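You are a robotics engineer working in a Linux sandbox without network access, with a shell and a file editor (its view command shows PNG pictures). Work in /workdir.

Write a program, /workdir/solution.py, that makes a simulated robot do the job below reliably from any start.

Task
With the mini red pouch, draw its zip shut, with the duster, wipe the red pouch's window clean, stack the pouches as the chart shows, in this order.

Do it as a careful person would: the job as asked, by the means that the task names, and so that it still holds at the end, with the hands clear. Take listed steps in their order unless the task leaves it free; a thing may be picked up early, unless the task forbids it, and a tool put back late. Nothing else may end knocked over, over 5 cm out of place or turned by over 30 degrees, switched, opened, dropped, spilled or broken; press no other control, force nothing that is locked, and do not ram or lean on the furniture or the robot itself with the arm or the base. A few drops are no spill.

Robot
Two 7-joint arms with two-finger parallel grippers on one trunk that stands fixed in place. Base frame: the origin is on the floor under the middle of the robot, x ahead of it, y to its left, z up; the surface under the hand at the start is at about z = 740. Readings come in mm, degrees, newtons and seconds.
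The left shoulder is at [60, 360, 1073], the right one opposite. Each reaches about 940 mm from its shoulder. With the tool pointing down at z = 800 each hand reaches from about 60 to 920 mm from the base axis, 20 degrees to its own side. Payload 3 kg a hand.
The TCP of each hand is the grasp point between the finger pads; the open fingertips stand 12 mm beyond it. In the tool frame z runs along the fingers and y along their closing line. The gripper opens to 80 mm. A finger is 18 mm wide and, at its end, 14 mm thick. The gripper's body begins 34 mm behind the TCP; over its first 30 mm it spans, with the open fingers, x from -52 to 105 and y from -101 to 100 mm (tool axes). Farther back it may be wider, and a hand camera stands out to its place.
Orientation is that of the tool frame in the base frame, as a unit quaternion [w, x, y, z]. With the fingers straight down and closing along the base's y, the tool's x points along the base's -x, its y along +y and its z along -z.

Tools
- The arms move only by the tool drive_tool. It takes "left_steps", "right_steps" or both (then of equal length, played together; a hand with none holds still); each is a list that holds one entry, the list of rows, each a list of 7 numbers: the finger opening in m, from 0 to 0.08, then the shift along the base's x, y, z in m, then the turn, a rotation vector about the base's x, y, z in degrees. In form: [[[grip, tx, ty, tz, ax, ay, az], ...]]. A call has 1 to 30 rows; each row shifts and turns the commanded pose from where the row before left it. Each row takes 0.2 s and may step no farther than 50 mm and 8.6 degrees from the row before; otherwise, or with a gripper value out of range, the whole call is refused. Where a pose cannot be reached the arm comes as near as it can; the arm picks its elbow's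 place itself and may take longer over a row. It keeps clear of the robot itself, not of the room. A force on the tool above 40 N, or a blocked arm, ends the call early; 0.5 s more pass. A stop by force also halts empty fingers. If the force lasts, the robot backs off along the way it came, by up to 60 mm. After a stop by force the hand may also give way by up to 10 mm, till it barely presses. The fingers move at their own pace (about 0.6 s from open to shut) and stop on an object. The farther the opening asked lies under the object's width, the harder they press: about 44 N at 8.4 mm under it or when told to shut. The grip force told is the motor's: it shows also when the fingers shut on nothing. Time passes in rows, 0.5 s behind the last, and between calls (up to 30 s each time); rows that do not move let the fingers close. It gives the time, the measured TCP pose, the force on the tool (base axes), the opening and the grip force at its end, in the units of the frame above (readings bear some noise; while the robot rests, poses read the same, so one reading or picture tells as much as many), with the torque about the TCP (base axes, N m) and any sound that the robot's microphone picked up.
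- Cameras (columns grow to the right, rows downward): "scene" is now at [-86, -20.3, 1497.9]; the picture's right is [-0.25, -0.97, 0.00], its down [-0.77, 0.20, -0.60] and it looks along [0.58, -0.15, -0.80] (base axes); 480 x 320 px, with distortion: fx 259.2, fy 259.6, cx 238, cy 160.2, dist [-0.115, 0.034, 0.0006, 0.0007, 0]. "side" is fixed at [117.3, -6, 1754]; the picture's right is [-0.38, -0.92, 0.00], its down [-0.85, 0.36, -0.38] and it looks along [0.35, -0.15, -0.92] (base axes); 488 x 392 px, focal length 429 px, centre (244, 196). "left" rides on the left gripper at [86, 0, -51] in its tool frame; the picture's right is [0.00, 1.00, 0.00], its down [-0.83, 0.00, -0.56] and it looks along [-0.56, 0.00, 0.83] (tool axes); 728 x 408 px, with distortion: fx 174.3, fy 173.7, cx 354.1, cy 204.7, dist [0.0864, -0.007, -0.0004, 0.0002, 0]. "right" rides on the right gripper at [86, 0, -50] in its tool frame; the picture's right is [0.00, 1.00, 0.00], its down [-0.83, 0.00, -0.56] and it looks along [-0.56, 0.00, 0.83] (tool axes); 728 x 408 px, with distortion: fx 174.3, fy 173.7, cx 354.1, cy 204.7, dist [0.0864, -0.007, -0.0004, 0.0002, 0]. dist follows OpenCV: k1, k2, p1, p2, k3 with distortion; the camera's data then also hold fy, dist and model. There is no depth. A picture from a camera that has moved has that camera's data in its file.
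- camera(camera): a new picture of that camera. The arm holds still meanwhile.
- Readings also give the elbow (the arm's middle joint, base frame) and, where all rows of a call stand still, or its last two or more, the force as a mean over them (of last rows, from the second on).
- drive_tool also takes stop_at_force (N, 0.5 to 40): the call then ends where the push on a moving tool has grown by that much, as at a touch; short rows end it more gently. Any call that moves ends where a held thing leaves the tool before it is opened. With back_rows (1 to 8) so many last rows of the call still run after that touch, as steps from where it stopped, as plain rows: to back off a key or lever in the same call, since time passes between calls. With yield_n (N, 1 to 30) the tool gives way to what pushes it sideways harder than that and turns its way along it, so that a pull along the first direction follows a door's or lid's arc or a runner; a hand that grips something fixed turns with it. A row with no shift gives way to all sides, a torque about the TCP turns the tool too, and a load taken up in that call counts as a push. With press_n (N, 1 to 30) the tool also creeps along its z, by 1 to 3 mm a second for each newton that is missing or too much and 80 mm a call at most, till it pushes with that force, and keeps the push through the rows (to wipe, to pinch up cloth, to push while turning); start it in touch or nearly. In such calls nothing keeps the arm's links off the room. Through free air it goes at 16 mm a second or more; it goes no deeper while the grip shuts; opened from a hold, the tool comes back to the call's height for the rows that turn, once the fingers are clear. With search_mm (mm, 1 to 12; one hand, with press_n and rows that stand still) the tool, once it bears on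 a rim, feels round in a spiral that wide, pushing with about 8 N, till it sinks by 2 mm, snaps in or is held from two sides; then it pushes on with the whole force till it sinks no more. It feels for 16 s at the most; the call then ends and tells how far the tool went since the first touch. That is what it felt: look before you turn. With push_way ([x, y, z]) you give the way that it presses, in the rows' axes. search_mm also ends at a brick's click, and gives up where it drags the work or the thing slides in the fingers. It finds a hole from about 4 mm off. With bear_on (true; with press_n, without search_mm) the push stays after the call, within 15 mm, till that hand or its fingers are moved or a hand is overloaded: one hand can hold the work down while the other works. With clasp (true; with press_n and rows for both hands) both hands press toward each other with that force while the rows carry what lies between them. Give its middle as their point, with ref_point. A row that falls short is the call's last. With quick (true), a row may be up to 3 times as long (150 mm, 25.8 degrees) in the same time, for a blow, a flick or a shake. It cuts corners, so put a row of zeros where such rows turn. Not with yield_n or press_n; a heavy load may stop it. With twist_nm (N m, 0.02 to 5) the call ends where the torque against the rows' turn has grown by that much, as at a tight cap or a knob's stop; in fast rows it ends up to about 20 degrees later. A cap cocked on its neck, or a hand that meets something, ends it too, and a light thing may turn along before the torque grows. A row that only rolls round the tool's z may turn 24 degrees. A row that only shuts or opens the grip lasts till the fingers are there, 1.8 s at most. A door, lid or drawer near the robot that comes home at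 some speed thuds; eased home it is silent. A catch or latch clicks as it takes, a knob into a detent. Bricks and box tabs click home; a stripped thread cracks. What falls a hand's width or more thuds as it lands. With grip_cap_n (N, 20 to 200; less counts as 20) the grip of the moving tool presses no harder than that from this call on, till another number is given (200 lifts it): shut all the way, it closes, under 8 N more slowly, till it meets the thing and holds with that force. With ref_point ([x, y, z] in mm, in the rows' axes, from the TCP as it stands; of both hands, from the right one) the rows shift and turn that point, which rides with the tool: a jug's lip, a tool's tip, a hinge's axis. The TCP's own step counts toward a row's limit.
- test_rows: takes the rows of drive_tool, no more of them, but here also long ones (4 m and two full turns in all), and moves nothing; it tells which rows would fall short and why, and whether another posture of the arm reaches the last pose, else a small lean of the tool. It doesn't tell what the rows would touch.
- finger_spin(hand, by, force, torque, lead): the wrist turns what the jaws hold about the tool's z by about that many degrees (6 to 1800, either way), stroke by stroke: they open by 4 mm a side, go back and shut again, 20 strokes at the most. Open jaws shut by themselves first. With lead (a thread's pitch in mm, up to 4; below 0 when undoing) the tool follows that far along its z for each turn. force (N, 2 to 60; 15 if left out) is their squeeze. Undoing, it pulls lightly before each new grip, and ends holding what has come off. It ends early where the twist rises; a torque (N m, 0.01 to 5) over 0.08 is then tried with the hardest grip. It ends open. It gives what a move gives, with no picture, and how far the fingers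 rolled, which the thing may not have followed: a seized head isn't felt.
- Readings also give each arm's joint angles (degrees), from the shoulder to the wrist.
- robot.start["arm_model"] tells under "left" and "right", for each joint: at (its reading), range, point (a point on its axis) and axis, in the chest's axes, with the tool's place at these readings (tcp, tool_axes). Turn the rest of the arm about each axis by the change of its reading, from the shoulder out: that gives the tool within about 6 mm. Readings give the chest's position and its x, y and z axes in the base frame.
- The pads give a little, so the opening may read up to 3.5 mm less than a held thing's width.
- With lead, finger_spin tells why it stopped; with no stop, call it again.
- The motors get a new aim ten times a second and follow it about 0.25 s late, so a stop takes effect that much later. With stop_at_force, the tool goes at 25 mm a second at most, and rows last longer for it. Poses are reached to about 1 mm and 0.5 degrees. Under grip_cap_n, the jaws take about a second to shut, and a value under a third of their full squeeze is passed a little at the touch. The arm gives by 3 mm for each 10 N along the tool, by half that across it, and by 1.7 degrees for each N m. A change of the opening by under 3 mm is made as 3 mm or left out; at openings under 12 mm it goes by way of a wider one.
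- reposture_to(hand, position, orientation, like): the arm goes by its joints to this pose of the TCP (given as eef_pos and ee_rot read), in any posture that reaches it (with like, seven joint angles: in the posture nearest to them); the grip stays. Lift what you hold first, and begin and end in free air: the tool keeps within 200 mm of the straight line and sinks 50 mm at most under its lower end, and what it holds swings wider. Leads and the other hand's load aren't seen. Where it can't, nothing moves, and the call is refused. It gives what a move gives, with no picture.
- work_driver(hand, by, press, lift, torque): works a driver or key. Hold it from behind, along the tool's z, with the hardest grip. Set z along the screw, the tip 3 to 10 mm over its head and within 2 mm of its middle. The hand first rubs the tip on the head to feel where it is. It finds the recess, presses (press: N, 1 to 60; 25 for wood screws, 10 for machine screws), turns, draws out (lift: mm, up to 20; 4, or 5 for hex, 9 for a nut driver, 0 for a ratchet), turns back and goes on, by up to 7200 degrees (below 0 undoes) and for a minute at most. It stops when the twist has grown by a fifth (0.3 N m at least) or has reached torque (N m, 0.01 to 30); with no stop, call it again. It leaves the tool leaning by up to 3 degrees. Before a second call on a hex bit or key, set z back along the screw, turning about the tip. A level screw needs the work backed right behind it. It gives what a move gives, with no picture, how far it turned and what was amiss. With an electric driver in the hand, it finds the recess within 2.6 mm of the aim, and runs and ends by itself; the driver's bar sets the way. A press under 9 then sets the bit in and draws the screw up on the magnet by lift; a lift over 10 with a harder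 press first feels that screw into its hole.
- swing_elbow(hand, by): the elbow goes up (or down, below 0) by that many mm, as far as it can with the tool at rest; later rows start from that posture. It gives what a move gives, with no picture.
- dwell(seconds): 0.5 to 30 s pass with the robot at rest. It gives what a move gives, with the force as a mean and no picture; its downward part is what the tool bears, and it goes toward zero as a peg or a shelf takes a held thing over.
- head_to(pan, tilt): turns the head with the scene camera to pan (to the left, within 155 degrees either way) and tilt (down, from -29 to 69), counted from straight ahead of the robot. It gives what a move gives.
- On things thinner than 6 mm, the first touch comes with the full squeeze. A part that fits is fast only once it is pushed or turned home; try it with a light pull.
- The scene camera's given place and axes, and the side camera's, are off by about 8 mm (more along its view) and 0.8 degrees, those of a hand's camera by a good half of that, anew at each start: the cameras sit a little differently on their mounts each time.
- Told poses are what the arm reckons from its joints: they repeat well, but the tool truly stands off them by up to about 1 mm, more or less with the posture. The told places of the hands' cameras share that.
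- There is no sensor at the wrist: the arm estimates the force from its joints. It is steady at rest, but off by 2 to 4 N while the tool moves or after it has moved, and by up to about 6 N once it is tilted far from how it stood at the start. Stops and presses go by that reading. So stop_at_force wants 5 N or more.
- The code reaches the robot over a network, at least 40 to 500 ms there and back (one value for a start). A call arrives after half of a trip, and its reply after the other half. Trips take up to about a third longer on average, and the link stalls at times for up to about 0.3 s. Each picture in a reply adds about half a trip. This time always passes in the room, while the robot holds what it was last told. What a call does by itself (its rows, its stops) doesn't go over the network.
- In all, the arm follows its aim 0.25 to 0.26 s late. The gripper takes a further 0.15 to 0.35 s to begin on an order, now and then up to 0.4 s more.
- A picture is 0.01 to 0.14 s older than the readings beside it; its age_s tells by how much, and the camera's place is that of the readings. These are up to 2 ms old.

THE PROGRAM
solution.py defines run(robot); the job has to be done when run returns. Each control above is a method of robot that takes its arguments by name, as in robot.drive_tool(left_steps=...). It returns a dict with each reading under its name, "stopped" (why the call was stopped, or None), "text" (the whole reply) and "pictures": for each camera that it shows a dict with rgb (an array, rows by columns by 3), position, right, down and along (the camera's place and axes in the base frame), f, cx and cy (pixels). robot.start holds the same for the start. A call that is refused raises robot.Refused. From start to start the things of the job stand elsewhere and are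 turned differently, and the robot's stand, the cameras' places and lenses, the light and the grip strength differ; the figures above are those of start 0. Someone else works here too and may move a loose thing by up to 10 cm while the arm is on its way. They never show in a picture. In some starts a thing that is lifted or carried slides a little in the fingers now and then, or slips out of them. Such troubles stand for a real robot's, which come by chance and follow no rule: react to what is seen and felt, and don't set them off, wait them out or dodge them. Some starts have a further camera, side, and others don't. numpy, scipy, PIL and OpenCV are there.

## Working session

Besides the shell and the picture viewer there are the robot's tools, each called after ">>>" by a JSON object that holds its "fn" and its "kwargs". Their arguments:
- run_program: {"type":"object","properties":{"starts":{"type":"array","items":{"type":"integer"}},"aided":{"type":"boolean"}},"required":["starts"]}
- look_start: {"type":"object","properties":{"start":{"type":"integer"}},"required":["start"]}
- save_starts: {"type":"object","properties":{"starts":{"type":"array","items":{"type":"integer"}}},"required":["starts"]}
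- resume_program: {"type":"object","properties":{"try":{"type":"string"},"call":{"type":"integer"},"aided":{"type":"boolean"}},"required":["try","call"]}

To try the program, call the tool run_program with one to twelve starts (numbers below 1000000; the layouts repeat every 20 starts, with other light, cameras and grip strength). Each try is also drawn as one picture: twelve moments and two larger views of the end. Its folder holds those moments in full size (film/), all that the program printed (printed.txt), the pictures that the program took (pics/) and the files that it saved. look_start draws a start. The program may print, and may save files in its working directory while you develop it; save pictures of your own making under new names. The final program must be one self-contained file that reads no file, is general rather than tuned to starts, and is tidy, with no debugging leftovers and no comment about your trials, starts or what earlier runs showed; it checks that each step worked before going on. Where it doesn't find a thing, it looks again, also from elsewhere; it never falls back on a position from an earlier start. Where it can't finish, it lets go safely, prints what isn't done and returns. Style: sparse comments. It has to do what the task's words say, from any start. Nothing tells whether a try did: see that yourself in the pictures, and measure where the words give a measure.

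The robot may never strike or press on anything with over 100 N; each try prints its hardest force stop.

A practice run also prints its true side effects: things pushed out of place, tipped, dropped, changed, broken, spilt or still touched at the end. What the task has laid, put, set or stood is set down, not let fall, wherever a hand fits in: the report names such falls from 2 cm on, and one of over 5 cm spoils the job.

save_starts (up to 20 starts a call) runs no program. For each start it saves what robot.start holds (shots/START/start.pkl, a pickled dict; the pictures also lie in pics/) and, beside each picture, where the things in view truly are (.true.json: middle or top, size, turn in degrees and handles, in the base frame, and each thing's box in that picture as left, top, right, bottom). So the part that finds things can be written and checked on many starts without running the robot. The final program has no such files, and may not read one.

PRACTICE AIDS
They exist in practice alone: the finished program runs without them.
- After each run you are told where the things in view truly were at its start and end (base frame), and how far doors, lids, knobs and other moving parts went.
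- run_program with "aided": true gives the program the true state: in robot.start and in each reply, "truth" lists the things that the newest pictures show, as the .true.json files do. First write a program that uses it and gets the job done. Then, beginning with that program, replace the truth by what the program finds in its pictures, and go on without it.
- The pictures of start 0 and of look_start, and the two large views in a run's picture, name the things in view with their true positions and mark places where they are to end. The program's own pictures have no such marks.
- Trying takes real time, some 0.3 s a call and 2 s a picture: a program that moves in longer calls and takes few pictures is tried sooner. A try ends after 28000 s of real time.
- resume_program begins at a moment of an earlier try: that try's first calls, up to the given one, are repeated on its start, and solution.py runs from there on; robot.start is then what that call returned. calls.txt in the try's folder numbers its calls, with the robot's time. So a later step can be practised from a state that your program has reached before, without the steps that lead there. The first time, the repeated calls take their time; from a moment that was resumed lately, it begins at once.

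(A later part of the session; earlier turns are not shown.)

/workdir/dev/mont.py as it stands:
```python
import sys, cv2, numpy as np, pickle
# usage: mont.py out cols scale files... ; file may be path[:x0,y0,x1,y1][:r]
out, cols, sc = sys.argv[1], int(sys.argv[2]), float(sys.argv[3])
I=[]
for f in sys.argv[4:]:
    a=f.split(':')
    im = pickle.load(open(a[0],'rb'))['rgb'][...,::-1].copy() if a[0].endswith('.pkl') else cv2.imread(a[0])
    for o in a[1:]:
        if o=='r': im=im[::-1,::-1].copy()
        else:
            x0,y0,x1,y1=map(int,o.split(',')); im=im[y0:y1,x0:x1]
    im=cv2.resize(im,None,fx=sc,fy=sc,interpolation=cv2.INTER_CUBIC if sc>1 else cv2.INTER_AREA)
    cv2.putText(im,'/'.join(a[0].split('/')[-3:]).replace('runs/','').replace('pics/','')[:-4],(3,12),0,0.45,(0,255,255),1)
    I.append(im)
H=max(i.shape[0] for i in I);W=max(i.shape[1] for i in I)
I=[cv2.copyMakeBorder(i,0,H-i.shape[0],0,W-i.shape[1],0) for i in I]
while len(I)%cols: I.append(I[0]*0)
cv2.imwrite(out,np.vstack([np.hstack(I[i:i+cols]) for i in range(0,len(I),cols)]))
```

View /workdir/tmp/m1.png

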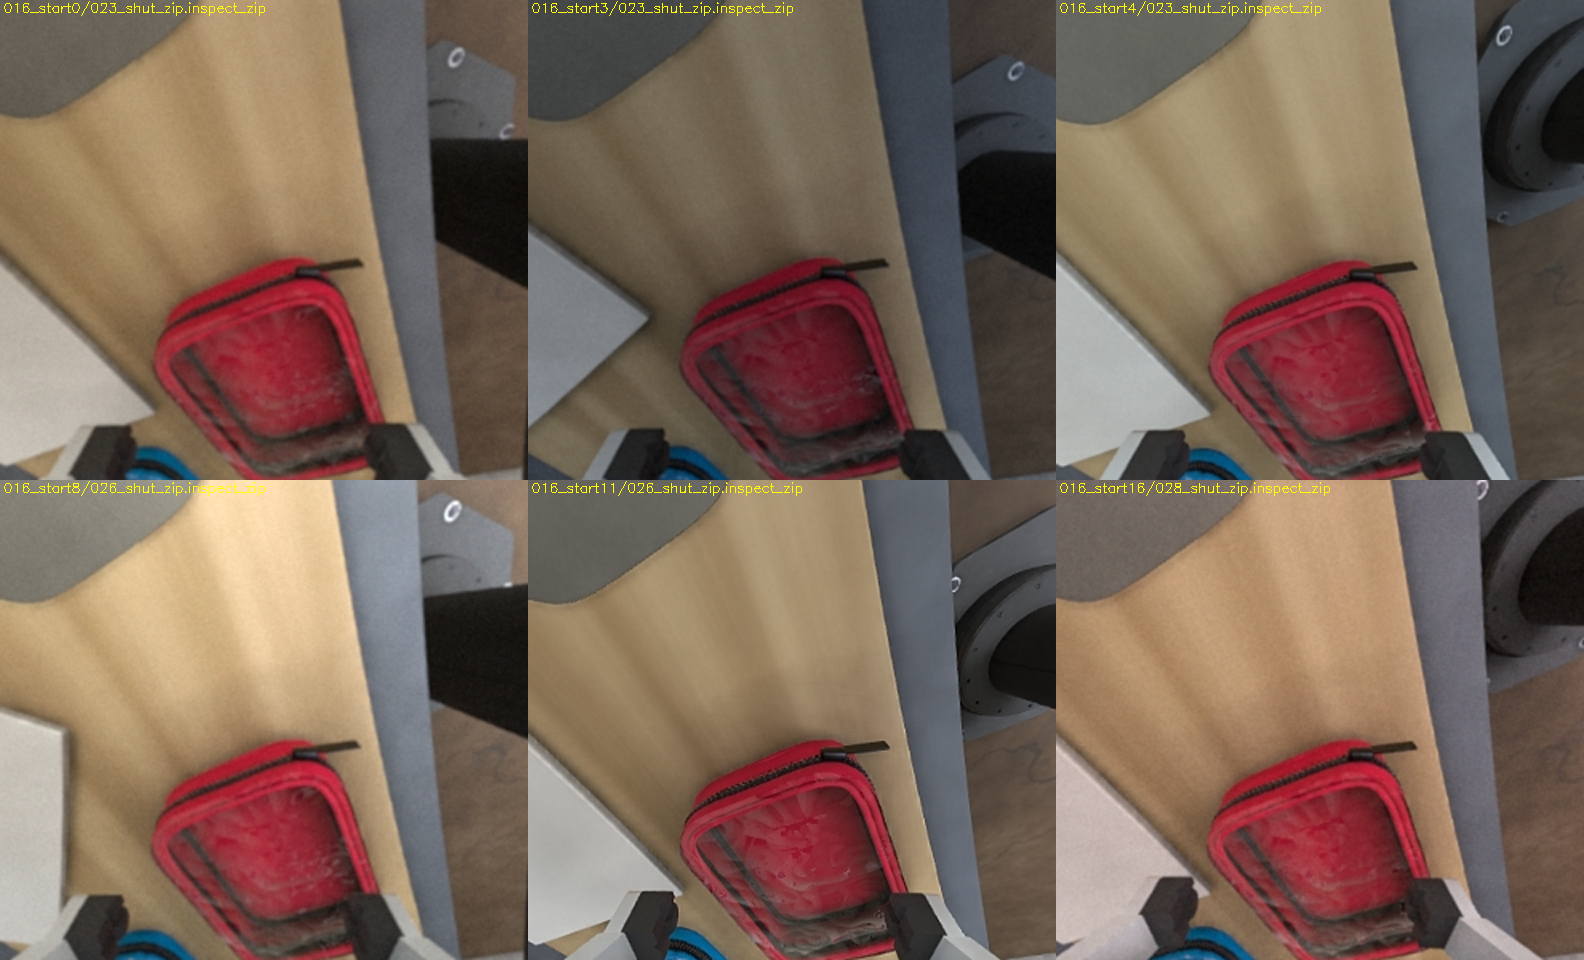

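```bash
cd /workdir && grep -l -i "zip" dev/e*.py; for f in dev/e10.py dev/e11.py; do echo "== $f"; cat $f | cut -c1-220; done; cat dev/lib0.py | cut -c1-200 | head -80
```

```text
== dev/e10.py
Z = V(0, 0, 1)
def run(robot):
    b = Bot(robot)
    c = V(472, -41, 0); N = 'mini red pouch'; d = V(470, -270, 0); D = 'duster'; BO = 'pouch batch board'
    b.go('right', V(470, -150, 900), Rz(90) @ DOWN, 40)
    b.go('right', d + V(0, 0, 900), DOWN)
    b.go('right', d + V(0, 0, 790))
    b.go('right', d + V(0, 0, 762.5), speed=8)
    b.go('right', g=0, wait=3); b.pic('scene'); tr(b, D, d); tr(b, N, c)
    b.go('right', d + V(0, 0, 890), speed=25)
    RL = Rz(-90) @ rot('y', -24) @ DOWN; RR = Rz(90) @ rot('y', -20) @ DOWN
    b.go('right', c + V(0, -110, 890), RR)
    b.go('left', c + V(0, 62, 840), RL, 44)
    b.go('left', c + V(0, 62, 800))
    b.go('left', c + V(0, 62, 779), speed=7, wait=2); tr(b, N, c); b.pic('left', 'w0l')
    b.go('right', c + V(0, -35, 860))
    b.go('right', c + V(0, -35, 789), speed=12, wait=2); tr(b, N, c); b.pic('left', 'w1l'); b.pic('right', 'w1')
    def lane(x): return [(c + V(x, -58, 790),), (c + V(x, -2, 786),), (c + V(x, -58, 790),)]
    for i, x in enumerate([0, 15, 30, -15, -30]):
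        b.path('right', lane(x), speed=19); tr(b, N, c); tr(b, D, c)
        if i in (2, 4): b.pic('left', f'w2l_{i}'); b.pic('right', f'w2_{i}')
    b.by('right', 90 * Z, speed=25); tr(b, N, c)
    b.by('left', 40 * Z, speed=15); tr(b, N, c); tr(b, BO, c)
    b.go('right', d + V(0, -20, 900), Rz(45) @ DOWN)
    b.go('left', c + V(0, 0, 830), DOWN, 80); b.pic('left', 'w3l')
    b.go('left', c + V(0, 0, 785), speed=10, wait=2); tr(b, N, c)
    for a in (-60, -120, -180):
        b.go('left', None, Rz(a) @ DOWN); tr(b, N, c); tr(b, BO, c)
    b.by('left', 50 * Z, speed=15); b.pic('left', 'w4l'); tr(b, N, c); tr(b, BO, c)
    b.go('left', c + V(0, 100, 880), RL)
    b.go('right', d + V(0, 0, 890), DOWN)
    b.go('right', d + V(0, 0, 820)); b.pic('right', 'w5'); tr(b, D, d)
    b.go('right', d + V(0, 0, 765), speed=10); tr(b, D, d)
    b.go('right', g=40, wait=2); tr(b, D, d)
    b.by('right', 90 * Z, speed=25); b.pic('right', 'w6'); tr(b, D, d)
== dev/e11.py
def run(robot):
    rig = Rig(robot); L, R = rig.left, rig.right
    for a in (L, R): print(a.calibrate(robot.start['pictures'][a.side]), a.mount)
    B = vec(*truth(rig, 'board')[0]['centre'][:2], 0); rig.wall = B[0] + 235
    pl = truth(rig, 'plate')[0]; P = vec(*pl['centre'][:2], 757); va = wrap(pl['yaw'] + 90, -10)
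    red = B + (-85, 0, 0); du = B + (-85, -230, 0)
    def pic(a, tag): rig.tag = tag; a.look()
    def above(a, p, h, yaw, back, tag, g=80):
        a.travel(a.eye_at(p + Z * h - heading(yaw) * back, (yaw, 0, 0)), (yaw, 0, 0), g); pic(a, tag)
    def safe(f, *a, **k):
        try: f(*a, **k)
        except Trouble as e: print('   TROUBLE', e)
    safe(rig.drive, {L: L.park_route(), R: R.park_route()}); rig.tag = 'head'; rig.overview()
    safe(rig.drive, {L: L.route(red + (60, 150, 1130), (0, 30, 0)), R: R.route(red + (90, -170, 1040), (0, 0, 0))}); pic(L, 'chart0'); pic(R, 'over')
    safe(L.travel, red + (60, 320, 1130), (0, 30, 0)); pic(L, 'chart1')
    safe(above, L, B + (90, 295, 773), 170, -90, 55, 'blue2l')
    safe(L.travel, B + (45, 295, 820), (-90, 0, 0)); safe(L.travel, B + (45, 108, 820), (-90, 0, 0))
    safe(L.follow, L.park_route())
    safe(above, R, red + Z * 785, 170, 0, 40, 'red')
    piv = red + (-34, -76, 773)
    safe(above, R, piv, 150, 55, 25, 'pull0')
    safe(R.move, piv - 13 * heading(55.) + Z * 50, (55, 0, 0)); pic(R, 'pull1')
    safe(R.move, piv - 13 * heading(90.) + Z * 50, (90, 0, 0))
    safe(L.travel, red + (-5, 33, 825), (-50, 17, 0))
    safe(R.follow, [Goal(red + (25, -89, 823), (90, 0, 0), pace=10), Goal(red + (64, -48, 823), (155, 0, 0), pace=10)])
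    safe(L.travel, red + (0, 230, 950), (-90, 0, 0))
    safe(above, R, du + Z * 750, 190, 0, 40, 'duster')
    safe(R.travel, du + Z * 795, (0, 0, 0))
    safe(R.travel, red + (0, -35, 825), (90, 20, 0), 0)
    safe(L.travel, red + (0, 55, 825), (-90, 20, 0))
    safe(R.follow, [Goal(red + (x, y, 825), pace=19) for x, y in [(0, -58), (30, -58), (30, -7), (-30, -7), (-30, -58)]])
    safe(R.follow, R.park_route())
    safe(L.travel, red + Z * 825, (0, 0, 0)); safe(L.move, None, (-180, 0, 0))
    safe(L.follow, L.park_route())
    for k in range(3):
        safe(above, R, P, 230, 0, 70, f'plate{k}')
        pl = truth(rig, 'plate')[0]; P = vec(*pl['centre'][:2], 757 + 2 * k); va = wrap(pl['yaw'] + 90, -10); v = heading(va)
        T = B + (70, -253 - 36 * k, 859)
        safe(above, R, T + Y * 45, 110, 0, 125, f'card{k}a')
        safe(R.travel, T + (0, 0, 35), (0, 0, 0)); pic(R, f'card{k}b')
        T = vec(*max((t['centre'] for t in truth(rig, 'card') if t['tilt'] > 80), key=lambda c: c[1])[:2], 859)
        safe(R.follow, [Goal(T + Z * 25, grip=14), Goal(), Goal(), Goal(), Goal(), Goal(), Goal(T - Z * 12, pace=12)])
        safe(R.move, grip=0, rest=2)
        safe(R.move, T + Z * 25, pace=15)
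        psi = [21, 28, 35][k]; F = P + 50 * v
        safe(R.travel, F + 2 * Z - tool(va + 90, 0, psi)[:, 2] * 98, (va + 90, 0, psi), over=975); pic(R, f'held{k}')
        def at(th, r, roll, w, push=0):
            Lp = F + push * v + r * (Z * np.cos(np.radians(th)) - v * np.sin(np.radians(th)))
            return Goal(Lp - tool(va + 90, 0, roll) @ vec(0, w / 2, 3), (va + 90, 0, roll), pace=8)
        safe(R.move, grip=14, rest=2)
        safe(R.move, F - tool(va + 90, 0, psi)[:, 2] * 105.5, pace=5)
        safe(R.move, grip=80, rest=2)
        for th, roll in ((62, psi), (70, min(psi, 26)), (77, 17), (83, 8)):
            safe(R.follow, [at(th, 110, roll, 80)])
        safe(R.follow, [at(83, 110, 8, 80, -10)])
    safe(above, R, P, 230, 0, 70, 'plate3')
    for n, o in (('blue3', (90, 108)), ('blue1', (-75, 270))):
        safe(above, R, B + (*o, 773), 170, 90, 55, n); safe(R.travel, B + (o[0] - 45, o[1], 820), (90, 0, 0))
    safe(R.follow, R.park_route())
import numpy as np, cv2, pickle, time
from scipy.spatial.transform import Rotation as Rot

np.set_printoptions(suppress=True, precision=2, linewidth=200)
DOWN = np.array([[-1., 0, 0], [0, 1, 0], [0, 0, -1]])
def rot(axis, deg):
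    a = {'x': [1, 0, 0], 'y': [0, 1, 0], 'z': [0, 0, 1]}[axis] if isinstance(axis, str) else axis
    a = np.array(a, float)
    return Rot.from_rotvec(a / np.linalg.norm(a) * np.radians(deg)).as_matrix()
def rotvec(R): return Rot.from_matrix(R).as_rotvec(degrees=True)
def V(*a): return np.array(a, float)

class Bot:
    def __init__(s, robot):
        s.r = robot; s.last = robot.start; s.n = 0
        s.cmd = {}; s.grip = {}
        for h in ('left', 'right'):
            s.sync(h); s.grip[h] = s.last[h + '_opening']
    def pos(s, h): return np.array(s.last[h + '_eef_pos'], float)
    def R(s, h):
        w, x, y, z = s.last[h + '_ee_rot']
        return Rot.from_quat([x, y, z, w]).as_matrix()
    def F(s, h): return np.array(s.last[h + '_contact_force'], float)
    def sync(s, h): s.cmd[h] = (s.pos(h), s.R(h))
    def rows(s, h, way, speed=40, turn=8):
        p, R = s.cmd[h]; out = []
        for w in way:
            q, Q, g = (list(w) + [None, None])[:3]
            q = p if q is None else np.array(q, float); Q = R if Q is None else Q
            if g is not None: s.grip[h] = g
            rv = rotvec(Q @ R.T)
            n = max(1, int(np.ceil(np.linalg.norm(q - p) / speed)), int(np.ceil(np.linalg.norm(rv) / turn)))
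            out += [[min(s.grip[h], 80) / 1000, *map(float, (q - p) / n / 1000), *map(float, rv / n)]] * n
            p, R = q, Q
        s.cmd[h] = (p, R)
        return out
    def note(s, o):
        s.last = {**s.last, **o}; s.n += 1
    def show(s, h, o, t0):
        print(f"[{s.n}] t={o.get('t')} {h} pos={s.pos(h)} err={np.round(s.pos(h)-s.cmd[h][0],1)} rerr={np.round(rotvec(s.R(h)@s.cmd[h][1].T),1)} F={s.F(h)} open={s.last[h+'_opening']} gf={s.last[h+'_g
    def path(s, h, way, speed=40, turn=8, wait=0, **kw):
        rows = s.rows(h, way, speed, turn)
        rows += [[rows[-1][0], 0, 0, 0, 0, 0, 0]] * wait
        for i in range(0, len(rows), 30):
            t0 = time.time()
            o = s.r.drive_tool(**{h + '_steps': [rows[i:i + 30]]}, **kw)
            s.note(o); s.show(h, o, t0)
            if o['stopped']: break
        s.sync(h)
        return o
    def go(s, h, p=None, R=None, g=None, **kw): return s.path(h, [(p, R, g)], **kw)
    def by(s, h, d, **kw): return s.go(h, s.cmd[h][0] + np.array(d, float), **kw)
    def both(s, wl, wr, speed=40, turn=8, **kw):
        a = s.rows('left', wl, speed, turn); b = s.rows('right', wr, speed, turn)
        n = max(len(a), len(b))
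        a += [[a[-1][0], 0, 0, 0, 0, 0, 0]] * (n - len(a)); b += [[b[-1][0], 0, 0, 0, 0, 0, 0]] * (n - len(b))
        for i in range(0, n, 30):
            t0 = time.time()
            o = s.r.drive_tool(left_steps=[a[i:i + 30]], right_steps=[b[i:i + 30]], **kw)
            s.note(o); s.show('left', o, t0); s.show('right', o, t0)
            if o['stopped']: break
        s.sync('left'); s.sync('right')
        return o
    def pic(s, cam, name=None):
        t0 = time.time()
        o = s.r.camera(camera=cam); s.note(o)
        p = o['pictures'][cam]
        print(f'[{s.n}] pic {cam} {name} real={time.time()-t0:.1f}')
        if name: pickle.dump({**p, 'truth': o.get('truth'), 'read': {k: v for k, v in s.last.items() if k not in ('pictures', 'arm_model')}}, open(name + '.pkl', 'wb'))
        return p
    def truth(s, name, o=None):
        return [t for t in (o or s.last).get('truth') or [] if t['name'] == name]

CAM = V(86, 0, -51); CAMDIR = V(-0.564, 0, 0.826)
def view(target, dist, R):
    return np.array(target, float) - R @ (CAM + CAMDIR * dist)
def camat(c, R): return np.array(c, float) - R @ CAM
def tr(b, name, near):
    T = b.truth(name)
    if T:
```

```bash
cd /workdir && for r in 003 004 005 006 007 008 009 010 011 012; do echo "$r: $(tail -n 40 runs/${r}_start5/solution.py | md5sum | cut -c1-4) $(for f in dev/e*.py; do if diff -q <(tail -n 8 $f) <(tail -n 8 runs/${r}_start5/solution.py) >/dev/null; then echo $f; fi; done)"; done; wc -l dev/e*.py
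```

```text
003: a330 dev/e2.py
004: 509c dev/e3.py
005: d08b dev/e4.py
006: 67c5 dev/e5.py
007: c0dc dev/e6.py
008: b7dd dev/e7.py
009: 823a dev/e7.py
010: 0139 dev/e8.py
011: 0fe3 dev/e9.py
012: fe58 dev/e10.py
   25 dev/e1.py
   35 dev/e10.py
   59 dev/e11.py
   44 dev/e12.py
   35 dev/e2.py
   24 dev/e3.py
   18 dev/e4.py
   16 dev/e5.py
   26 dev/e6.py
   30 dev/e7.py
   16 dev/e8.py
   59 dev/e9.py
  387 total
```

```bash
cd /workdir && for f in dev/e2.py dev/e3.py dev/e4.py dev/e5.py; do echo "== $f"; cat $f | cut -c1-220; done; for r in 003 004 005; do echo == $r;  cut -c1-200 runs/${r}_start5/printed.txt | sed -E 's/rerr=\[[^]]*\]//' | head -30; done
```

```text
== dev/e2.py
def tr(b, name, near):
    T = b.truth(name)
    if T:
        t = min(T, key=lambda t: np.linalg.norm(np.array(t['centre'][:2]) - near[:2])); print('      ', {k: v for k, v in t.items() if k not in ('name', 'box')})
def run(robot):
    b = Bot(robot)
    red = V(467, -42, 770); blue = V(480, 228, 761)
    o = b.both([(V(420, 350, 1050),)], [(V(420, -200, 1000),)])
    R1 = rot('y', -25) @ DOWN
    def camat(c, R): return np.array(c, float) - R @ CAM
    b.go('right', camat((385, -90, 900), R1), R1)
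    b.go('right', camat((385, -90, 820), R1), R1); b.pic('right', 'b_front')
    R2 = rot('z', 90) @ rot('y', -40) @ DOWN
    b.go('right', camat((450, -160, 900), R2), R2)
    b.go('right', camat((450, -160, 800), R2), R2); b.pic('right', 'b_right')
    R3 = rot('z', 150) @ rot('y', -40) @ DOWN
    b.go('right', camat((450, -160, 950), R2), R2)
    b.go('right', camat((550, -130, 950), R3), R3)
    b.go('right', camat((550, -130, 810), R3), R3); b.pic('right', 'b_backright')
    b.go('right', camat((550, -130, 950), R3), R3)
    b.go('right', V(420, -400, 1050), DOWN)
    R4 = rot('z', -90) @ rot('y', -40) @ DOWN
    b.go('left', camat((467, 80, 920), R4), R4)
    b.go('left', camat((467, 80, 810), R4), R4); b.pic('left', 'b_left')
    b.go('left', camat((467, 80, 920), R4), R4)
    b.go('left', V(480, 228, 850), DOWN, 0)
    R5 = rot('z', 90) @ rot('y', -30) @ DOWN
    b.go('right', camat((480, -40, 950), R5), R5)
    b.go('right', camat((480, -40, 830), R5), R5)
    b.go('left', V(480, 228, 790)); b.pic('right', 'b_blue0'); tr(b, 'mini blue pouch', blue)
    for z in (786, 784, 782, 780, 777, 774, 770):
        o = b.go('left', V(480, 228, z), wait=3); tr(b, 'mini blue pouch', blue)
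        if o['stopped'] or b.F('left')[2] > 18: break
    b.pic('right', 'b_blue1'); b.pic('left', 'b_blue1l'); tr(b, 'mini blue pouch', blue)
    b.go('left', V(480, 228, 800), wait=3); b.pic('left', 'b_blue2l'); tr(b, 'mini blue pouch', blue)
== dev/e3.py
def run(robot):
    b = Bot(robot)
    red = V(467, -42, 770); blue = V(480, 230, 761); B = 'mini blue pouch'
    o = b.both([(V(480, 230, 900),)], [(V(480, -100, 950), Rz(90) @ DOWN)])
    R3 = Rz(170) @ rot('y', -30) @ DOWN
    b.go('right', camat((570, -70, 950), R3), R3)
    b.go('right', camat((570, -70, 815), R3), R3); b.pic('right', 'c_back')
    b.go('right', V(480, -20, 900), Rz(90) @ DOWN)
    b.go('right', V(480, 60, 815)); b.pic('right', 'c0')
    # wall pinch at the long near side
    Rp = Rz(-90) @ DOWN
    b.go('left', V(436, 230, 800), Rp, 30)
    b.go('left', V(436, 230, 768), speed=8, wait=2); tr(b, B, blue); b.pic('right', 'c1'); b.pic('left', 'c1l')
    b.go('left', g=0, wait=5, grip_cap_n=20); tr(b, B, blue); b.pic('right', 'c2'); b.pic('left', 'c2l')
    b.by('left', (0, 0, 50), speed=10, wait=2); tr(b, B, blue); b.pic('right', 'c3'); b.pic('left', 'c3l')
    b.by('left', (0, 0, -50), speed=10, wait=2); tr(b, B, blue)
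    b.go('left', g=30, wait=3); tr(b, B, blue)
    b.by('left', (0, 0, 50), speed=10, wait=2); t = tr(b, B, blue); b.pic('right', 'c4')
    # window pinch
    c = V(*t['centre'][:2], 0)
    b.go('left', c + V(0, 0, 800), g=40)
    b.go('left', c + V(0, 0, 768), speed=8, wait=2); tr(b, B, blue)
    b.go('left', g=0, wait=5); tr(b, B, blue); b.pic('right', 'c5'); b.pic('left', 'c5l')
    b.by('left', (0, 0, 50), speed=10, wait=2); tr(b, B, blue); b.pic('right', 'c6'); b.pic('left', 'c6l')
== dev/e4.py
def run(robot):
    b = Bot(robot)
    c = V(470, -40, 0); N = 'mini red pouch'
    RL = Rz(-90) @ rot('y', -20) @ DOWN
    o = b.both([(V(470, 130, 950), Rz(-90) @ DOWN)], [(V(408, -108, 950), DOWN, 16)])
    b.go('left', V(450, 100, 830), RL)
    b.go('right', V(408, -108.5, 810), wait=2); b.pic('right', 'd0'); tr(b, N, c)
    b.go('right', V(408, -108.5, 774), speed=10, wait=2); b.pic('right', 'd1'); tr(b, N, c)
    b.go('right', g=0, wait=3); b.pic('right', 'd2'); b.pic('left', 'd2l'); tr(b, N, c)
    piv = V(433, -113, 774); L = 25
    b.path('right', [(piv + Rz(a) @ V(-L, 0, 0), Rz(a) @ DOWN) for a in range(0, 111, 5)], wait=2); b.pic('right', 'd3'); tr(b, N, c)
    b.pic('scene', 'd3s')
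    b.go('left', V(470, -10, 830), g=40)
    b.go('left', V(470, -10, 785), speed=8, wait=2); b.pic('left', 'd4l'); tr(b, N, c)
    for i in range(5):
        b.by('right', (10, 0, 0), speed=4, wait=2); tr(b, N, c)
        if i % 2 == 0: b.pic('right', f'd5_{i}')
    b.pic('left', 'd6l'); b.pic('scene', 'd6s')
== dev/e5.py
def run(robot):
    b = Bot(robot)
    c = V(470, -40, 0); N = 'mini red pouch'
    piv = V(436, -116, 763.5); L = 13
    at = lambda p, a, L=L: (p + Rz(a) @ V(-L, 0, 0), Rz(a) @ DOWN)
    b.go('right', *at(piv + V(0, 0, 45), 55), 44); b.pic('right', 'd0'); tr(b, N, c)
    b.go('right', *at(piv + V(0, 0, 25), 55)); tr(b, N, c)
    b.go('right', *at(piv, 55), speed=8, wait=2); b.pic('right', 'd1'); tr(b, N, c)
    b.go('right', g=0, wait=3); b.pic('right', 'd2'); tr(b, N, c)
    b.path('right', [at(piv + V(0, 0, 1), a) for a in range(55, 86, 5)], wait=2); b.pic('right', 'd3'); tr(b, N, c)
    b.go('left', V(470, -10, 830), g=40)
    b.go('left', V(470, -10, 785), speed=8, wait=2); tr(b, N, c)
    for i in range(3):
        b.go('right', *at(piv + V(18 * (i + 1), -1, 1), 90), speed=4, wait=2); tr(b, N, c)
        b.pic('right', f'd5_{i}')
    b.pic('left', 'd6l'); b.pic('scene', 'd6s')
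== 003
[1] t=3.0 left pos=[ 420.9  349.5 1050.6] err=[ 0.9 -0.5  0.6]  F=[-0.1  0.9 -0.2] open=79.9 gf=0.2 q=[18.2, -33.4, -15.8, 153.0, -10.0, 59.8, 10.0] stop=None snd=None real=3.6
[1] t=3.0 right pos=[ 419.5 -200.8  999.9] err=[-0.5 -0.8 -0.1]  F=[-0.3  0.4  1.4] open=79.9 gf=0.1 q=[11.0, -21.9, 13.1, 152.4, 6.4, 49.1, 19.0] stop=None snd=None real=3.6
[2] t=5.0 right pos=[484.6 -88.3 890.7] err=[0.1 1.7 0.6]  F=[ 0.1 -0.5  1.9] open=79.9 gf=0.1 q=[3.8, 9.0, 25.1, 142.6, -68.0, 16.8, 92.1] stop=None snd=None real=2.2
[3] t=6.4 right pos=[485.1 -90.9 809. ] err=[ 0.6 -0.9 -1.1]  F=[0.1 0.6 1.6] open=79.9 gf=0.2 q=[11.4, 22.6, 15.9, 135.8, -92.6, 16.3, 114.4] stop=None snd=None real=1.7
[4] pic right b_front real=2.6
[5] t=10.2 right pos=[449.7 -61.2 915.9] err=[-0.3  0.1 -0.3]  F=[-1.2  0.5 -0.8] open=79.9 gf=0.0 q=[-22.2, 33.1, 43.9, 119.5, -145.2, -29.1, 74.4] stop=None snd=None real=4.8
[6] t=11.6 right pos=[449.8 -60.4 816. ] err=[-0.2  0.9 -0.2]  F=[-1.7 -1.5  0.9] open=79.9 gf=0.1 q=[-21.8, 48.5, 40.8, 118.5, -145.2, -18.9, 63.6] stop=None snd=None real=1.9
[7] pic right b_right real=2.3
[8] t=13.8 right pos=[450.6 -61.6 967. ] err=[ 0.6 -0.3  0.8]  F=[-1.3 -0.8 -0.8] open=79.9 gf=0.0 q=[-29.4, 30.2, 55.1, 117.2, -155.4, -32.8, 89.7] stop=None snd=None real=2.6
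[9] t=14.9 right pos=[449.2 -61.7 966.2] err=[-15.4  19.   -0. ]  F=[ 0.7 -1.3 -0.9] open=79.9 gf=0.1 q=[-32.3, 33.6, 60.7, 116.0, -164.2, -32.6, 96.3] stop=None snd=None real=
[10] t=15.9 right pos=[449.5 -61.9 961.8] err=[-15.1  18.8 135.6]  F=[-1.3 -1.4 -2. ] open=79.9 gf=0.0 q=[-32.1, 34.9, 60.4, 115.8, -164.6, -32.7, 95.0] stop=None snd=None real
[11] pic right b_backright real=1.5
[12] t=17.4 right pos=[448.5 -62.  960.8] err=[-16.1  18.7  -5.4]  F=[-1.5 -0.1  0.6] open=79.9 gf=0.1 q=[-32.0, 35.1, 60.4, 115.8, -164.8, -32.7, 94.1] stop=None snd=None real
[13] t=19.1 right pos=[ 440.7 -139.7  980. ] err=[ 20.7 260.3 -70. ]  F=[ 0.   0.9 -0.1] open=79.9 gf=0.0 q=[-50.3, 21.9, 69.9, 125.5, -163.6, -32.6, 112.3] stop=None snd=None 
[14] t=23.3 left pos=[466.1 -16.3 936.1] err=[-0.9  2.4 -0.1]  F=[-1.5  1.7 -2.4] open=79.9 gf=0.0 q=[90.6, 13.2, -52.6, 134.1, 82.4, 39.7, -117.6] stop=None snd=None real=4.5
[15] t=25.5 left pos=[466.9 -20.2 826.4] err=[-0.1 -1.5  0.2]  F=[ 1.2  2.9 -1.4] open=79.9 gf=0.0 q=[83.2, 32.7, -45.0, 129.4, 102.3, 48.3, -131.3] stop=None snd=None real=3.7
[16] pic left b_left real=2.0
[17] t=27.5 left pos=[466.6 -18.8 936.8] err=[-0.4 -0.1  0.6]  F=[ 0.2  1.5 -2.2] open=79.9 gf=0.2 q=[92.5, 14.2, -54.5, 133.6, 82.4, 40.3, -116.5] stop=None snd=None real=1.8
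[18] t=31.0 left pos=[479.4 227.5 849.1] err=[-0.6 -0.5 -0.9]  F=[-0.7  0.   0.3] open=0.0 gf=28.5 q=[97.4, 33.0, -72.9, 144.6, 55.6, 39.1, -21.0] stop=None snd=None real=3.8
[19] t=32.6 right pos=[459.1 -39.6 962.3] err=[-20.9 -99.6  13.5]  F=[-0.8  0.1 -0.6] open=79.9 gf=0.1 q=[-14.7, 26.1, 46.6, 112.0, -164.8, -32.5, 114.0] stop=None snd=None real=3
[20] t=34.4 right pos=[480.2  59.9 828.5] err=[ 0.2 -0.1 -0.3]  F=[-1.2  0.1 -0.9] open=79.9 gf=0.0 q=[21.9, 45.9, 13.9, 92.1, -149.5, -31.0, 95.4] stop=None snd=None real=2.7
[21] t=35.7 left pos=[479.7 228.1 790.3] err=[-0.3  0.1  0.3]  F=[ 1.2  0.4 -1.2] open=0.0 gf=28.9 q=[85.2, 38.5, -57.9, 141.6, 66.6, 35.0, -28.4] stop=None snd=None real=2.4
[22] pic right b_blue0 real=2.3
       {'centre': [480.0, 228.0, 761.0], 'corners': [[435.0, 300.0, 757.0], [435.0, 160.0, 764.0], [534.0, 156.0, 750.0], [526.0, 301.0, 757.0]], 'top_z': 773.0}
[23] t=37.8 left pos=[480.6 228.1 786.2] err=[0.6 0.1 0.2]  F=[ 0.7  0.8 -1.1] open=0.0 gf=28.5 q=[84.3, 39.0, -56.9, 141.2, 67.4, 34.8, -28.9] stop=None snd=None real=2.4
       {'centre': [480.0, 228.0, 761.0], 'corners': [[435.0, 300.0, 757.0], [435.0, 160.0, 764.0], [534.0, 156.0, 750.0], [526.0, 301.0, 757.0]], 'top_z': 773.0}
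[24] t=39.4 left pos=[480.4 228.4 784. ] err=[0.4 0.4 0. ]  F=[ 1.2  0.4 -0.8] open=0.0 gf=28.9 q=[84.0, 39.2, -56.4, 141.1, 67.8, 34.6, -29.2] stop=None snd=None real=3.0
       {'centre': [480.0, 228.0, 761.0], 'corners': [[435.0, 300.0, 757.0], [435.0, 160.0, 764.0], [537.0, 157.0, 750.0], [526.0, 301.0, 757.0]], 'top_z': 772.0}
[25] t=41.0 left pos=[480.2 227.3 781.8] err=[ 0.2 -0.7 -0.2]  F=[ 1.6  0.8 -0.3] open=0.0 gf=28.1 q=[83.7, 39.4, -56.0, 141.0, 68.1, 34.5, -29.3] stop=None snd=None real=3.7
       {'centre': [480.0, 228.0, 761.0], 'corners': [[435.0, 300.0, 757.0], [435.0, 160.0, 764.0], [538.0, 157.0, 750.0], [526.0, 301.0, 757.0]], 'top_z': 772.0}
== 004
[1] t=3.1 left pos=[479.7 230.1 900.6] err=[-0.3  0.1  0.6]  F=[-0.6  0.9  0. ] open=79.9 gf=0.2 q=[23.3, -0.7, -6.1, 148.8, -0.2, 31.9, 17.3] stop=None snd=None real=4.0
[1] t=3.1 right pos=[ 479.8 -100.4  950.5] err=[-0.2 -0.4  0.5]  F=[-2.2  0.2  0.7] open=79.9 gf=0.0 q=[23.1, 1.0, 8.7, 137.0, -0.6, 42.1, -57.9] stop=None snd=None real=4.0
[2] t=6.2 right pos=[471.5 -53.2 947.4] err=[-0.  -0.6 -1.4]  F=[-0.4 -0.6  0.3] open=79.9 gf=0.1 q=[17.2, 16.6, 13.7, 114.9, 16.1, 73.4, -146.9] stop=None snd=None real=3.8
[3] t=7.8 right pos=[472.  -53.2 814.1] err=[ 0.5 -0.6  0.3]  F=[ 1.7  1.6 -0.5] open=79.9 gf=0.1 q=[19.4, 30.6, 11.9, 116.3, 15.5, 57.9, -149.9] stop=None snd=None real=2.8
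[4] pic right c_back real=2.0
[5] t=11.4 right pos=[479.5 -20.3 900.3] err=[-0.5 -0.3  0.3]  F=[0.5 1.9 1. ] open=79.9 gf=0.0 q=[41.7, 13.1, -2.7, 129.6, 0.4, 36.9, -51.0] stop=None snd=None real=3.8
[6] t=12.8 right pos=[479.4  60.2 814.9] err=[-0.6  0.2 -0.1]  F=[-0.5  0.2  1.5] open=79.9 gf=0.1 q=[47.3, 30.5, -2.1, 117.4, 1.3, 31.9, -45.7] stop=None snd=None real=2.6
[7] pic right c0 real=2.2
[8] t=16.5 left pos=[436.7 229.3 799.6] err=[ 0.7 -0.7 -0.4]  F=[ 0.   1.  -0.7] open=30.4 gf=0.1 q=[16.0, 12.4, 2.5, 155.2, -2.9, 12.6, -68.7] stop=None snd=None real=5.0
[9] t=18.6 left pos=[436.3 230.5 769. ] err=[0.3 0.5 1. ]  F=[1.1 1.2 2.4] open=30.4 gf=0.1 q=[16.7, 18.6, 1.4, 154.0, -4.1, 7.4, -67.7] stop=None snd=None real=5.4
       {'centre': [479.0, 229.0, 759.0], 'corners': [[434.0, 300.0, 757.0], [435.0, 161.0, 757.0], [535.0, 157.0, 750.0], [525.0, 301.0, 757.0]], 'top_z': 772.0}
[10] pic right c1 real=2.2
[11] pic left c1l real=3.3
[12] t=23.2 left pos=[436.4 230.7 769.2] err=[0.1 0.2 0.2]  F=[-0.3  1.3  1.9] open=3.2 gf=19.2 q=[16.1, 18.6, 1.8, 154.1, -4.1, 7.3, -68.1] stop=None snd=None real=10.1
       {'centre': [476.0, 229.0, 760.0], 'corners': [[431.0, 298.0, 757.0], [430.0, 163.0, 763.0], [538.0, 160.0, 750.0], [521.0, 301.0, 760.0]], 'top_z': 774.0}
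[13] pic right c2 real=4.2
[14] pic left c2l real=3.1
[15] t=26.4 left pos=[435.7 231.  817.7] err=[-0.7  0.3 -1.5]  F=[ 1.   1.6 -1.6] open=3.1 gf=18.5 q=[14.2, 8.6, 4.2, 156.2, -2.2, 15.3, -69.5] stop=None snd=None real=7.7
       {'centre': [468.0, 229.0, 782.0], 'corners': [[424.0, 297.0, 792.0], [432.0, 157.0, 794.0], [535.0, 166.0, 750.0], [510.0, 300.0, 767.0]], 'top_z': 819.0}
[16] pic right c3 real=2.6
[17] pic left c3l real=3.1
[18] t=29.6 left pos=[436.2 230.4 769. ] err=[ 0.5 -0.6  1.3]  F=[0.1 4.  4.7] open=3.2 gf=19.1 q=[17.7, 18.6, 0.8, 154.1, -1.7, 7.2, -69.8] stop=None snd=None real=8.7
       {'centre': [476.0, 228.0, 760.0], 'corners': [[430.0, 298.0, 757.0], [429.0, 163.0, 763.0], [543.0, 164.0, 750.0], [521.0, 300.0, 759.0]], 'top_z': 773.0}
[19] t=32.1 left pos=[436.3 230.4 769.4] err=[0.1 0.  0.4]  F=[0.  4.  3.3] open=30.1 gf=0.1 q=[17.8, 18.5, 0.8, 154.1, -1.7, 7.2, -69.7] stop=None snd=None real=9.2
       {'centre': [485.0, 228.0, 759.0], 'corners': [[441.0, 300.0, 757.0], [440.0, 161.0, 758.0], [554.0, 163.0, 750.0], [531.0, 300.0, 757.0]], 'top_z': 772.0}
[20] t=34.3 left pos=[435.7 230.8 817.4] err=[-0.6  0.4 -2. ]  F=[ 0.9  0.5 -1.8] open=30.2 gf=0.1 q=[16.7, 8.6, 2.0, 156.2, -1.0, 15.2, -70.4] stop=None snd=None real=5.6
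       {'centre': [485.0, 228.0, 761.0], 'corners': [[441.0, 301.0, 757.0], [440.0, 161.0, 764.0], [554.0, 163.0, 750.0], [532.0, 301.0, 757.0]], 'top_z': 773.0}
[21] pic right c4 real=2.2
[22] t=36.0 left pos=[485.2 228.3 800.1] err=[0.2 0.3 0.1]  F=[ 0.8  0.1 -1.1] open=40.2 gf=0.1 q=[15.2, 16.7, 1.7, 146.8, -1.4, 16.7, -71.9] stop=None snd=None real=2.0
[23] t=38.3 left pos=[485.5 227.4 769.9] err=[ 0.5 -0.6  1.9]  F=[0.3 1.9 4.2] open=40.3 gf=0.1 q=[15.5, 22.2, 1.3, 145.6, -2.1, 12.3, -71.2] stop=None snd=None real=6.3
== 005
[1] t=3.1 left pos=[469.8 130.2 949.6] err=[-0.2  0.2 -0.4]  F=[-1.  -0.8  0.2] open=79.9 gf=0.0 q=[34.5, -2.7, -5.3, 141.8, -0.3, 40.8, -60.6] stop=None snd=None real=4.7
[1] t=3.1 right pos=[ 408.  -108.4  950.2] err=[ 0.  -0.4  0.2]  F=[ 0.9 -0.4  2.4] open=16.4 gf=0.0 q=[14.4, -9.7, 21.9, 148.9, 5.5, 40.4, 32.1] stop=None snd=None real=4.7
[2] t=4.8 left pos=[449.8  99.9 830. ] err=[-0.2 -0.1  0. ]  F=[ 0.9  2.3 -1.3] open=79.9 gf=0.0 q=[28.9, 14.0, 6.3, 144.3, 56.3, 17.9, -108.5] stop=None snd=None real=2.7
[3] t=6.8 right pos=[ 408.2 -108.8  809.3] err=[ 0.2 -0.3 -0.7]  F=[0.3 0.5 1.7] open=16.4 gf=0.1 q=[15.5, 14.2, 17.4, 149.7, -14.5, 17.4, 46.6] stop=None snd=None real=3.5
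[4] pic right d0 real=3.2
       {'centre': [467.0, -42.0, 768.0], 'corners': [[405.0, -108.0, 767.0], [515.0, -110.0, 761.0], [515.0, 30.0, 761.0], [425.0, 31.0, 771.0]], 'top_z': 786.0}
[5] t=9.3 right pos=[ 408.3 -108.1  774.5] err=[0.3 0.4 0.5]  F=[1.1 1.9 1.1] open=16.4 gf=0.1 q=[19.7, 20.7, 12.1, 147.9, -20.1, 12.7, 50.9] stop=None snd=None real=6.5
[6] pic right d1 real=2.6
       {'centre': [468.0, -42.0, 767.0], 'corners': [[425.0, 30.0, 771.0], [418.0, -114.0, 750.0], [517.0, -110.0, 761.0], [515.0, 31.0, 761.0]], 'top_z': 786.0}
[7] t=11.8 right pos=[ 408.3 -108.1  774.6] err=[0.  0.  0.1]  F=[2.1 2.  1.3] open=0.0 gf=25.7 q=[19.6, 20.7, 12.2, 147.9, -20.2, 12.7, 50.5] stop=None snd=None real=5.4
[8] pic right d2 real=2.6
[9] pic left d2l real=3.2
       {'centre': [468.0, -42.0, 767.0], 'corners': [[425.0, 30.0, 771.0], [417.0, -115.0, 750.0], [517.0, -110.0, 761.0], [515.0, 31.0, 761.0]], 'top_z': 786.0}
[10] t=18.7 right pos=[ 441.1 -136.2  773.7] err=[-0.5  0.3 -0.3]  F=[ 0.  -0.3  1.5] open=0.0 gf=25.1 q=[-8.6, 26.3, 31.1, 143.3, -44.6, 19.2, -46.8] stop=None snd=None real=12.3
[11] pic right d3 real=2.7
       {'centre': [468.0, -42.0, 767.0], 'corners': [[425.0, 30.0, 771.0], [417.0, -115.0, 750.0], [517.0, -110.0, 761.0], [515.0, 31.0, 761.0]], 'top_z': 786.0}
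[12] pic scene d3s real=1.7
[13] t=21.2 left pos=[469.4  -9.9 829.5] err=[-0.6  0.1 -0.5]  F=[ 0.2  2.6 -1.9] open=40.0 gf=0.1 q=[39.6, 22.6, 3.5, 131.2, 46.9, 18.2, -90.9] stop=None snd=None real=2.8
[14] t=23.7 left pos=[470.3 -10.  786.2] err=[0.3 0.  1.2]  F=[-1.5  2.4  1.2] open=40.0 gf=0.1 q=[36.3, 29.4, 7.6, 128.5, 51.7, 14.0, -96.8] stop=None snd=None real=6.2
[15] pic left d4l real=2.5
       {'centre': [468.0, -43.0, 766.0], 'corners': [[425.0, 29.0, 761.0], [418.0, -115.0, 750.0], [516.0, -110.0, 762.0], [516.0, 29.0, 762.0]], 'top_z': 784.0}
[16] t=26.0 right pos=[ 450.9 -136.8  773.6] err=[-0.2 -0.6 -0.1]  F=[-0.4 -0.7 -1.6] open=0.0 gf=25.7 q=[-9.1, 27.1, 31.2, 141.9, -44.1, 20.0, -48.0] stop=None snd=None real=6.8
       {'centre': [468.0, -43.0, 766.0], 'corners': [[425.0, 29.0, 761.0], [417.0, -116.0, 750.0], [516.0, -110.0, 762.0], [516.0, 29.0, 762.0]], 'top_z': 784.0}
[17] pic right d5_0 real=3.1
[18] t=28.3 right pos=[ 461.1 -136.9  773.8] err=[ 0.2 -0.1  0.2]  F=[-1.8  1.7  0.2] open=0.0 gf=26.1 q=[-9.4, 27.9, 31.4, 140.3, -43.5, 20.9, -49.1] stop=None snd=None real=5.5
       {'centre': [468.0, -43.0, 766.0], 'corners': [[425.0, 29.0, 761.0], [418.0, -117.0, 750.0], [516.0, -110.0, 762.0], [516.0, 29.0, 762.0]], 'top_z': 784.0}
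[19] t=30.1 right pos=[ 470.6 -136.8  773.7] err=[-0.5  0.1 -0.1]  F=[0.1 0.6 0.6] open=0.0 gf=26.0 q=[-9.7, 28.8, 31.4, 138.8, -43.1, 21.7, -50.1] stop=None snd=None real=5.6
       {'centre': [468.0, -43.0, 766.0], 'corners': [[425.0, 29.0, 761.0], [418.0, -117.0, 750.0], [516.0, -110.0, 762.0], [516.0, 29.0, 762.0]], 'top_z': 784.0}
[20] pic right d5_2 real=2.0
[21] t=32.4 right pos=[ 480.7 -136.3  774. ] err=[0.1 0.5 0.3]  F=[-0.5 -0.8  1.4] open=0.0 gf=25.6 q=[-9.9, 29.7, 31.6, 137.2, -42.5, 22.7, -51.1] stop=None snd=None real=5.7
```

```bash
cd /workdir && cat dev/e6.py | cut -c1-200; for r in 006 007; do echo == $r;  cut -c1-230 runs/${r}_start5/printed.txt | sed -E 's/rerr=\[[^]]*\]//; s/q=\[[^]]*\].*//' | grep -v " pic "| head -32; done; python dev/mont.py tmp/m1.png 3 2 runs/006_start5/d0.pkl:230,100,480,330 runs/006_start5/d1.pkl:230,100,480,330 runs/006_start5/d2.pkl:230,100,480,330 runs/006_start5/d3.pkl:230,100,480,330 runs/006_start5/d5_0.pkl:230,100,480,330 runs/006_start5/d5_2.pkl:230,100,480,330
```

```text
def track(s, off):
    # s: path length from the middle of the right side, on the wall; returns point and outward yaw
    a, bb, r = 49.5, 73, 24
    if s <= a - r: return V(s, -bb - off, 0), 90
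    s -= a - r
    if s <= r * np.pi / 2:
        t = s / r
        return V(a - r + (r + off) * np.sin(t), -bb + r - (r + off) * np.cos(t), 0), 90 + np.degrees(t)
    return V(a + off, -bb + r + s - r * np.pi / 2, 0), 180
def run(robot):
    b = Bot(robot); b.grip['right'] = 0
    c = V(472, -41, 0); N = 'mini red pouch'
    RL = Rz(-90) @ rot('y', -15) @ DOWN
    b.go('left', V(472, -10, 830), RL, g=40)
    for z in (785, 775, 770, 767):
        b.go('left', V(472, -10, z), speed=8, wait=2); tr(b, N, c)
        if b.F('left')[2] > 12: break
    b.pic('left', 'd4l'); b.pic('right', 'd4')
    def at(s):
        p, a = track(s, 16)
        return (c + p + V(0, 0, 765), Rz(a) @ DOWN)
    S = [-25, 0, 25, 45, 63, 70]
    for i in range(5):
        b.path('right', [at(s) for s in np.linspace(S[i], S[i + 1], 8)], speed=6, wait=2); tr(b, N, c)
        b.pic('right', f'd5_{i}')
    b.pic('left', 'd6l'); b.pic('scene', 'd6s')
== 006
[1] t=9.5 right pos=[ 429.  -126.7  808.7] err=[ 0.5 -0.1  0.2]  F=[ 0.3 -0.3  2.1] open=44.4 gf=0.1 
       {'centre': [467.0, -42.0, 768.0], 'corners': [[405.0, -108.0, 767.0], [515.0, -110.0, 761.0], [515.0, 30.0, 761.0], [425.0, 31.0, 771.0]], 'top_z': 786.0}
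[3] t=11.0 right pos=[ 427.3 -126.1  788.1] err=[-1.2  0.5 -0.4]  F=[-1.2 -0.8  0. ] open=44.4 gf=0.2 
       {'centre': [467.0, -42.0, 767.0], 'corners': [[412.0, -108.0, 755.0], [515.0, -110.0, 761.0], [515.0, 30.0, 761.0], [425.0, 31.0, 771.0]], 'top_z': 786.0}
[4] t=13.1 right pos=[ 428.9 -126.4  763.9] err=[0.4 0.2 0.4]  F=[-0.5 -1.1  0.2] open=44.4 gf=0.1 
       {'centre': [467.0, -42.0, 767.0], 'corners': [[425.0, 31.0, 771.0], [416.0, -117.0, 750.0], [515.0, -110.0, 761.0], [515.0, 30.0, 761.0]], 'top_z': 786.0}
[6] t=16.0 right pos=[ 428.9 -126.4  763.9] err=[0. 0. 0.]  F=[-0.7 -1.   0.2] open=1.5 gf=37.0 
       {'centre': [471.0, -42.0, 768.0], 'corners': [[425.0, 28.0, 771.0], [427.0, -129.0, 752.0], [522.0, -108.0, 762.0], [515.0, 32.0, 761.0]], 'top_z': 786.0}
[8] t=19.1 right pos=[ 435.  -128.6  764. ] err=[ 0.1  0.4 -0.5]  F=[-1.5 -0.4 -0.5] open=1.4 gf=36.6 
       {'centre': [471.0, -43.0, 768.0], 'corners': [[425.0, 27.0, 771.0], [434.0, -131.0, 753.0], [522.0, -109.0, 762.0], [515.0, 31.0, 761.0]], 'top_z': 787.0}
[10] t=21.2 left pos=[470.6 -10.9 829.9] err=[ 0.6 -0.9 -0.1]  F=[ 0.8  3.3 -1.8] open=40.0 gf=0.1 
[11] t=23.6 left pos=[469.6  -9.3 785.6] err=[-0.4  0.7  0.6]  F=[-1.7  1.4  1.4] open=40.0 gf=0.0 
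       {'centre': [471.0, -43.0, 766.0], 'corners': [[424.0, 26.0, 770.0], [435.0, -131.0, 753.0], [523.0, -108.0, 762.0], [515.0, 31.0, 762.0]], 'top_z': 786.0}
[12] t=25.8 right pos=[ 453.6 -130.   764.9] err=[-0.4  0.   0.4]  F=[-1.4  1.3 -1. ] open=1.4 gf=37.2 
       {'centre': [477.0, -38.0, 767.0], 'corners': [[420.0, 24.0, 770.0], [453.0, -132.0, 754.0], [537.0, -94.0, 766.0], [509.0, 42.0, 762.0]], 'top_z': 789.0}
[14] t=28.6 right pos=[ 472.4 -129.7  764.4] err=[ 0.4  0.3 -0.1]  F=[-1.4  3.7 -0.8] open=1.4 gf=37.1 
       {'centre': [480.0, -34.0, 766.0], 'corners': [[418.0, 22.0, 770.0], [472.0, -132.0, 753.0], [546.0, -84.0, 764.0], [504.0, 48.0, 762.0]], 'top_z': 785.0}
[16] t=31.3 right pos=[ 489.9 -130.1  764.1] err=[-0.1 -0.1 -0.4]  F=[-1.5  2.  -1.5] open=1.4 gf=36.8 
       {'centre': [486.0, -34.0, 766.0], 'corners': [[416.0, 14.0, 770.0], [490.0, -133.0, 753.0], [557.0, -74.0, 764.0], [498.0, 51.0, 762.0]], 'top_z': 785.0}
== 007
[1] t=21.0 left pos=[472.1 -10.2 830.1] err=[ 0.1 -0.2  0.1]  F=[ 1.1  2.9 -1.7] open=40.0 gf=0.1 
[2] t=23.4 left pos=[472.9 -10.4 786.3] err=[ 0.9 -0.4  1.3]  F=[-2.   1.2  1.9] open=40.0 gf=0.1 
       {'centre': [471.0, -43.0, 766.0], 'corners': [[425.0, 27.0, 761.0], [434.0, -131.0, 753.0], [522.0, -108.0, 762.0], [515.0, 31.0, 761.0]], 'top_z': 785.0}
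[3] t=25.1 left pos=[472.  -10.4 776.6] err=[ 0.  -0.4  1.6]  F=[1.3 0.5 4.7] open=40.0 gf=1.0 
       {'centre': [471.0, -43.0, 765.0], 'corners': [[425.0, 26.0, 770.0], [434.0, -131.0, 753.0], [522.0, -108.0, 763.0], [515.0, 30.0, 762.0]], 'top_z': 786.0}
[4] t=26.5 left pos=[472.4 -10.9 771.3] err=[ 0.4 -0.9  1.3]  F=[ 0.9 -0.5  7.2] open=40.2 gf=0.1 
       {'centre': [472.0, -43.0, 763.0], 'corners': [[425.0, 27.0, 761.0], [434.0, -131.0, 753.0], [524.0, -106.0, 777.0], [515.0, 30.0, 762.0]], 'top_z': 786.0}
[5] t=27.9 left pos=[472.7 -10.1 768.3] err=[ 0.7 -0.1  1.3]  F=[ 1.  -2.9  9.9] open=40.3 gf=1.2 
       {'centre': [472.0, -43.0, 763.0], 'corners': [[425.0, 27.0, 761.0], [434.0, -131.0, 753.0], [524.0, -105.0, 778.0], [515.0, 30.0, 762.0]], 'top_z': 787.0}
[8] t=32.1 right pos=[ 471.8 -130.   765.3] err=[-0.2  0.   0.3]  F=[-2.4  0.   1.4] open=1.4 gf=37.2 
       {'centre': [474.0, -41.0, 763.0], 'corners': [[425.0, 28.0, 761.0], [435.0, -111.0, 766.0], [525.0, -105.0, 763.0], [515.0, 31.0, 762.0]], 'top_z': 788.0}
[10] t=35.5 right pos=[ 497.1 -130.2  765.2] err=[ 0.1 -0.2  0.2]  F=[-0.9  0.1  0.8] open=1.4 gf=37.1 
       {'centre': [474.0, -41.0, 763.0], 'corners': [[426.0, 28.0, 761.0], [435.0, -111.0, 766.0], [525.0, -105.0, 762.0], [515.0, 32.0, 762.0]], 'top_z': 788.0}
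[12] t=38.8 right pos=[ 526.7 -117.8  764.9] err=[ 0.2 -0.3 -0.1]  F=[-1.1  0.   0. ] open=1.4 gf=37.2 
       {'centre': [475.0, -41.0, 763.0], 'corners': [[426.0, 28.0, 761.0], [435.0, -110.0, 766.0], [528.0, -119.0, 754.0], [515.0, 32.0, 762.0]], 'top_z': 788.0}
[14] t=42.1 right pos=[ 545.7 -101.1  763.9] err=[  8.2 -10.8  -1.1]  F=[ 14.7 -21.5  -3. ] open=1.4 gf=36.9 
       {'centre': [477.0, -32.0, 763.0], 'corners': [[422.0, 32.0, 770.0], [443.0, -105.0, 767.0], [548.0, -101.0, 752.0], [511.0, 44.0, 762.0]], 'top_z': 789.0}
[16] t=44.4 right pos=[545.3 -99.3 765.5] err=[  7.8 -16.1   0.5]  F=[ 0.8  1.5 -2.2] open=1.4 gf=37.1 
       {'centre': [477.0, -31.0, 764.0], 'corners': [[421.0, 34.0, 770.0], [443.0, -104.0, 765.0], [547.0, -99.0, 754.0], [510.0, 46.0, 763.0]], 'top_z': 788.0}
```

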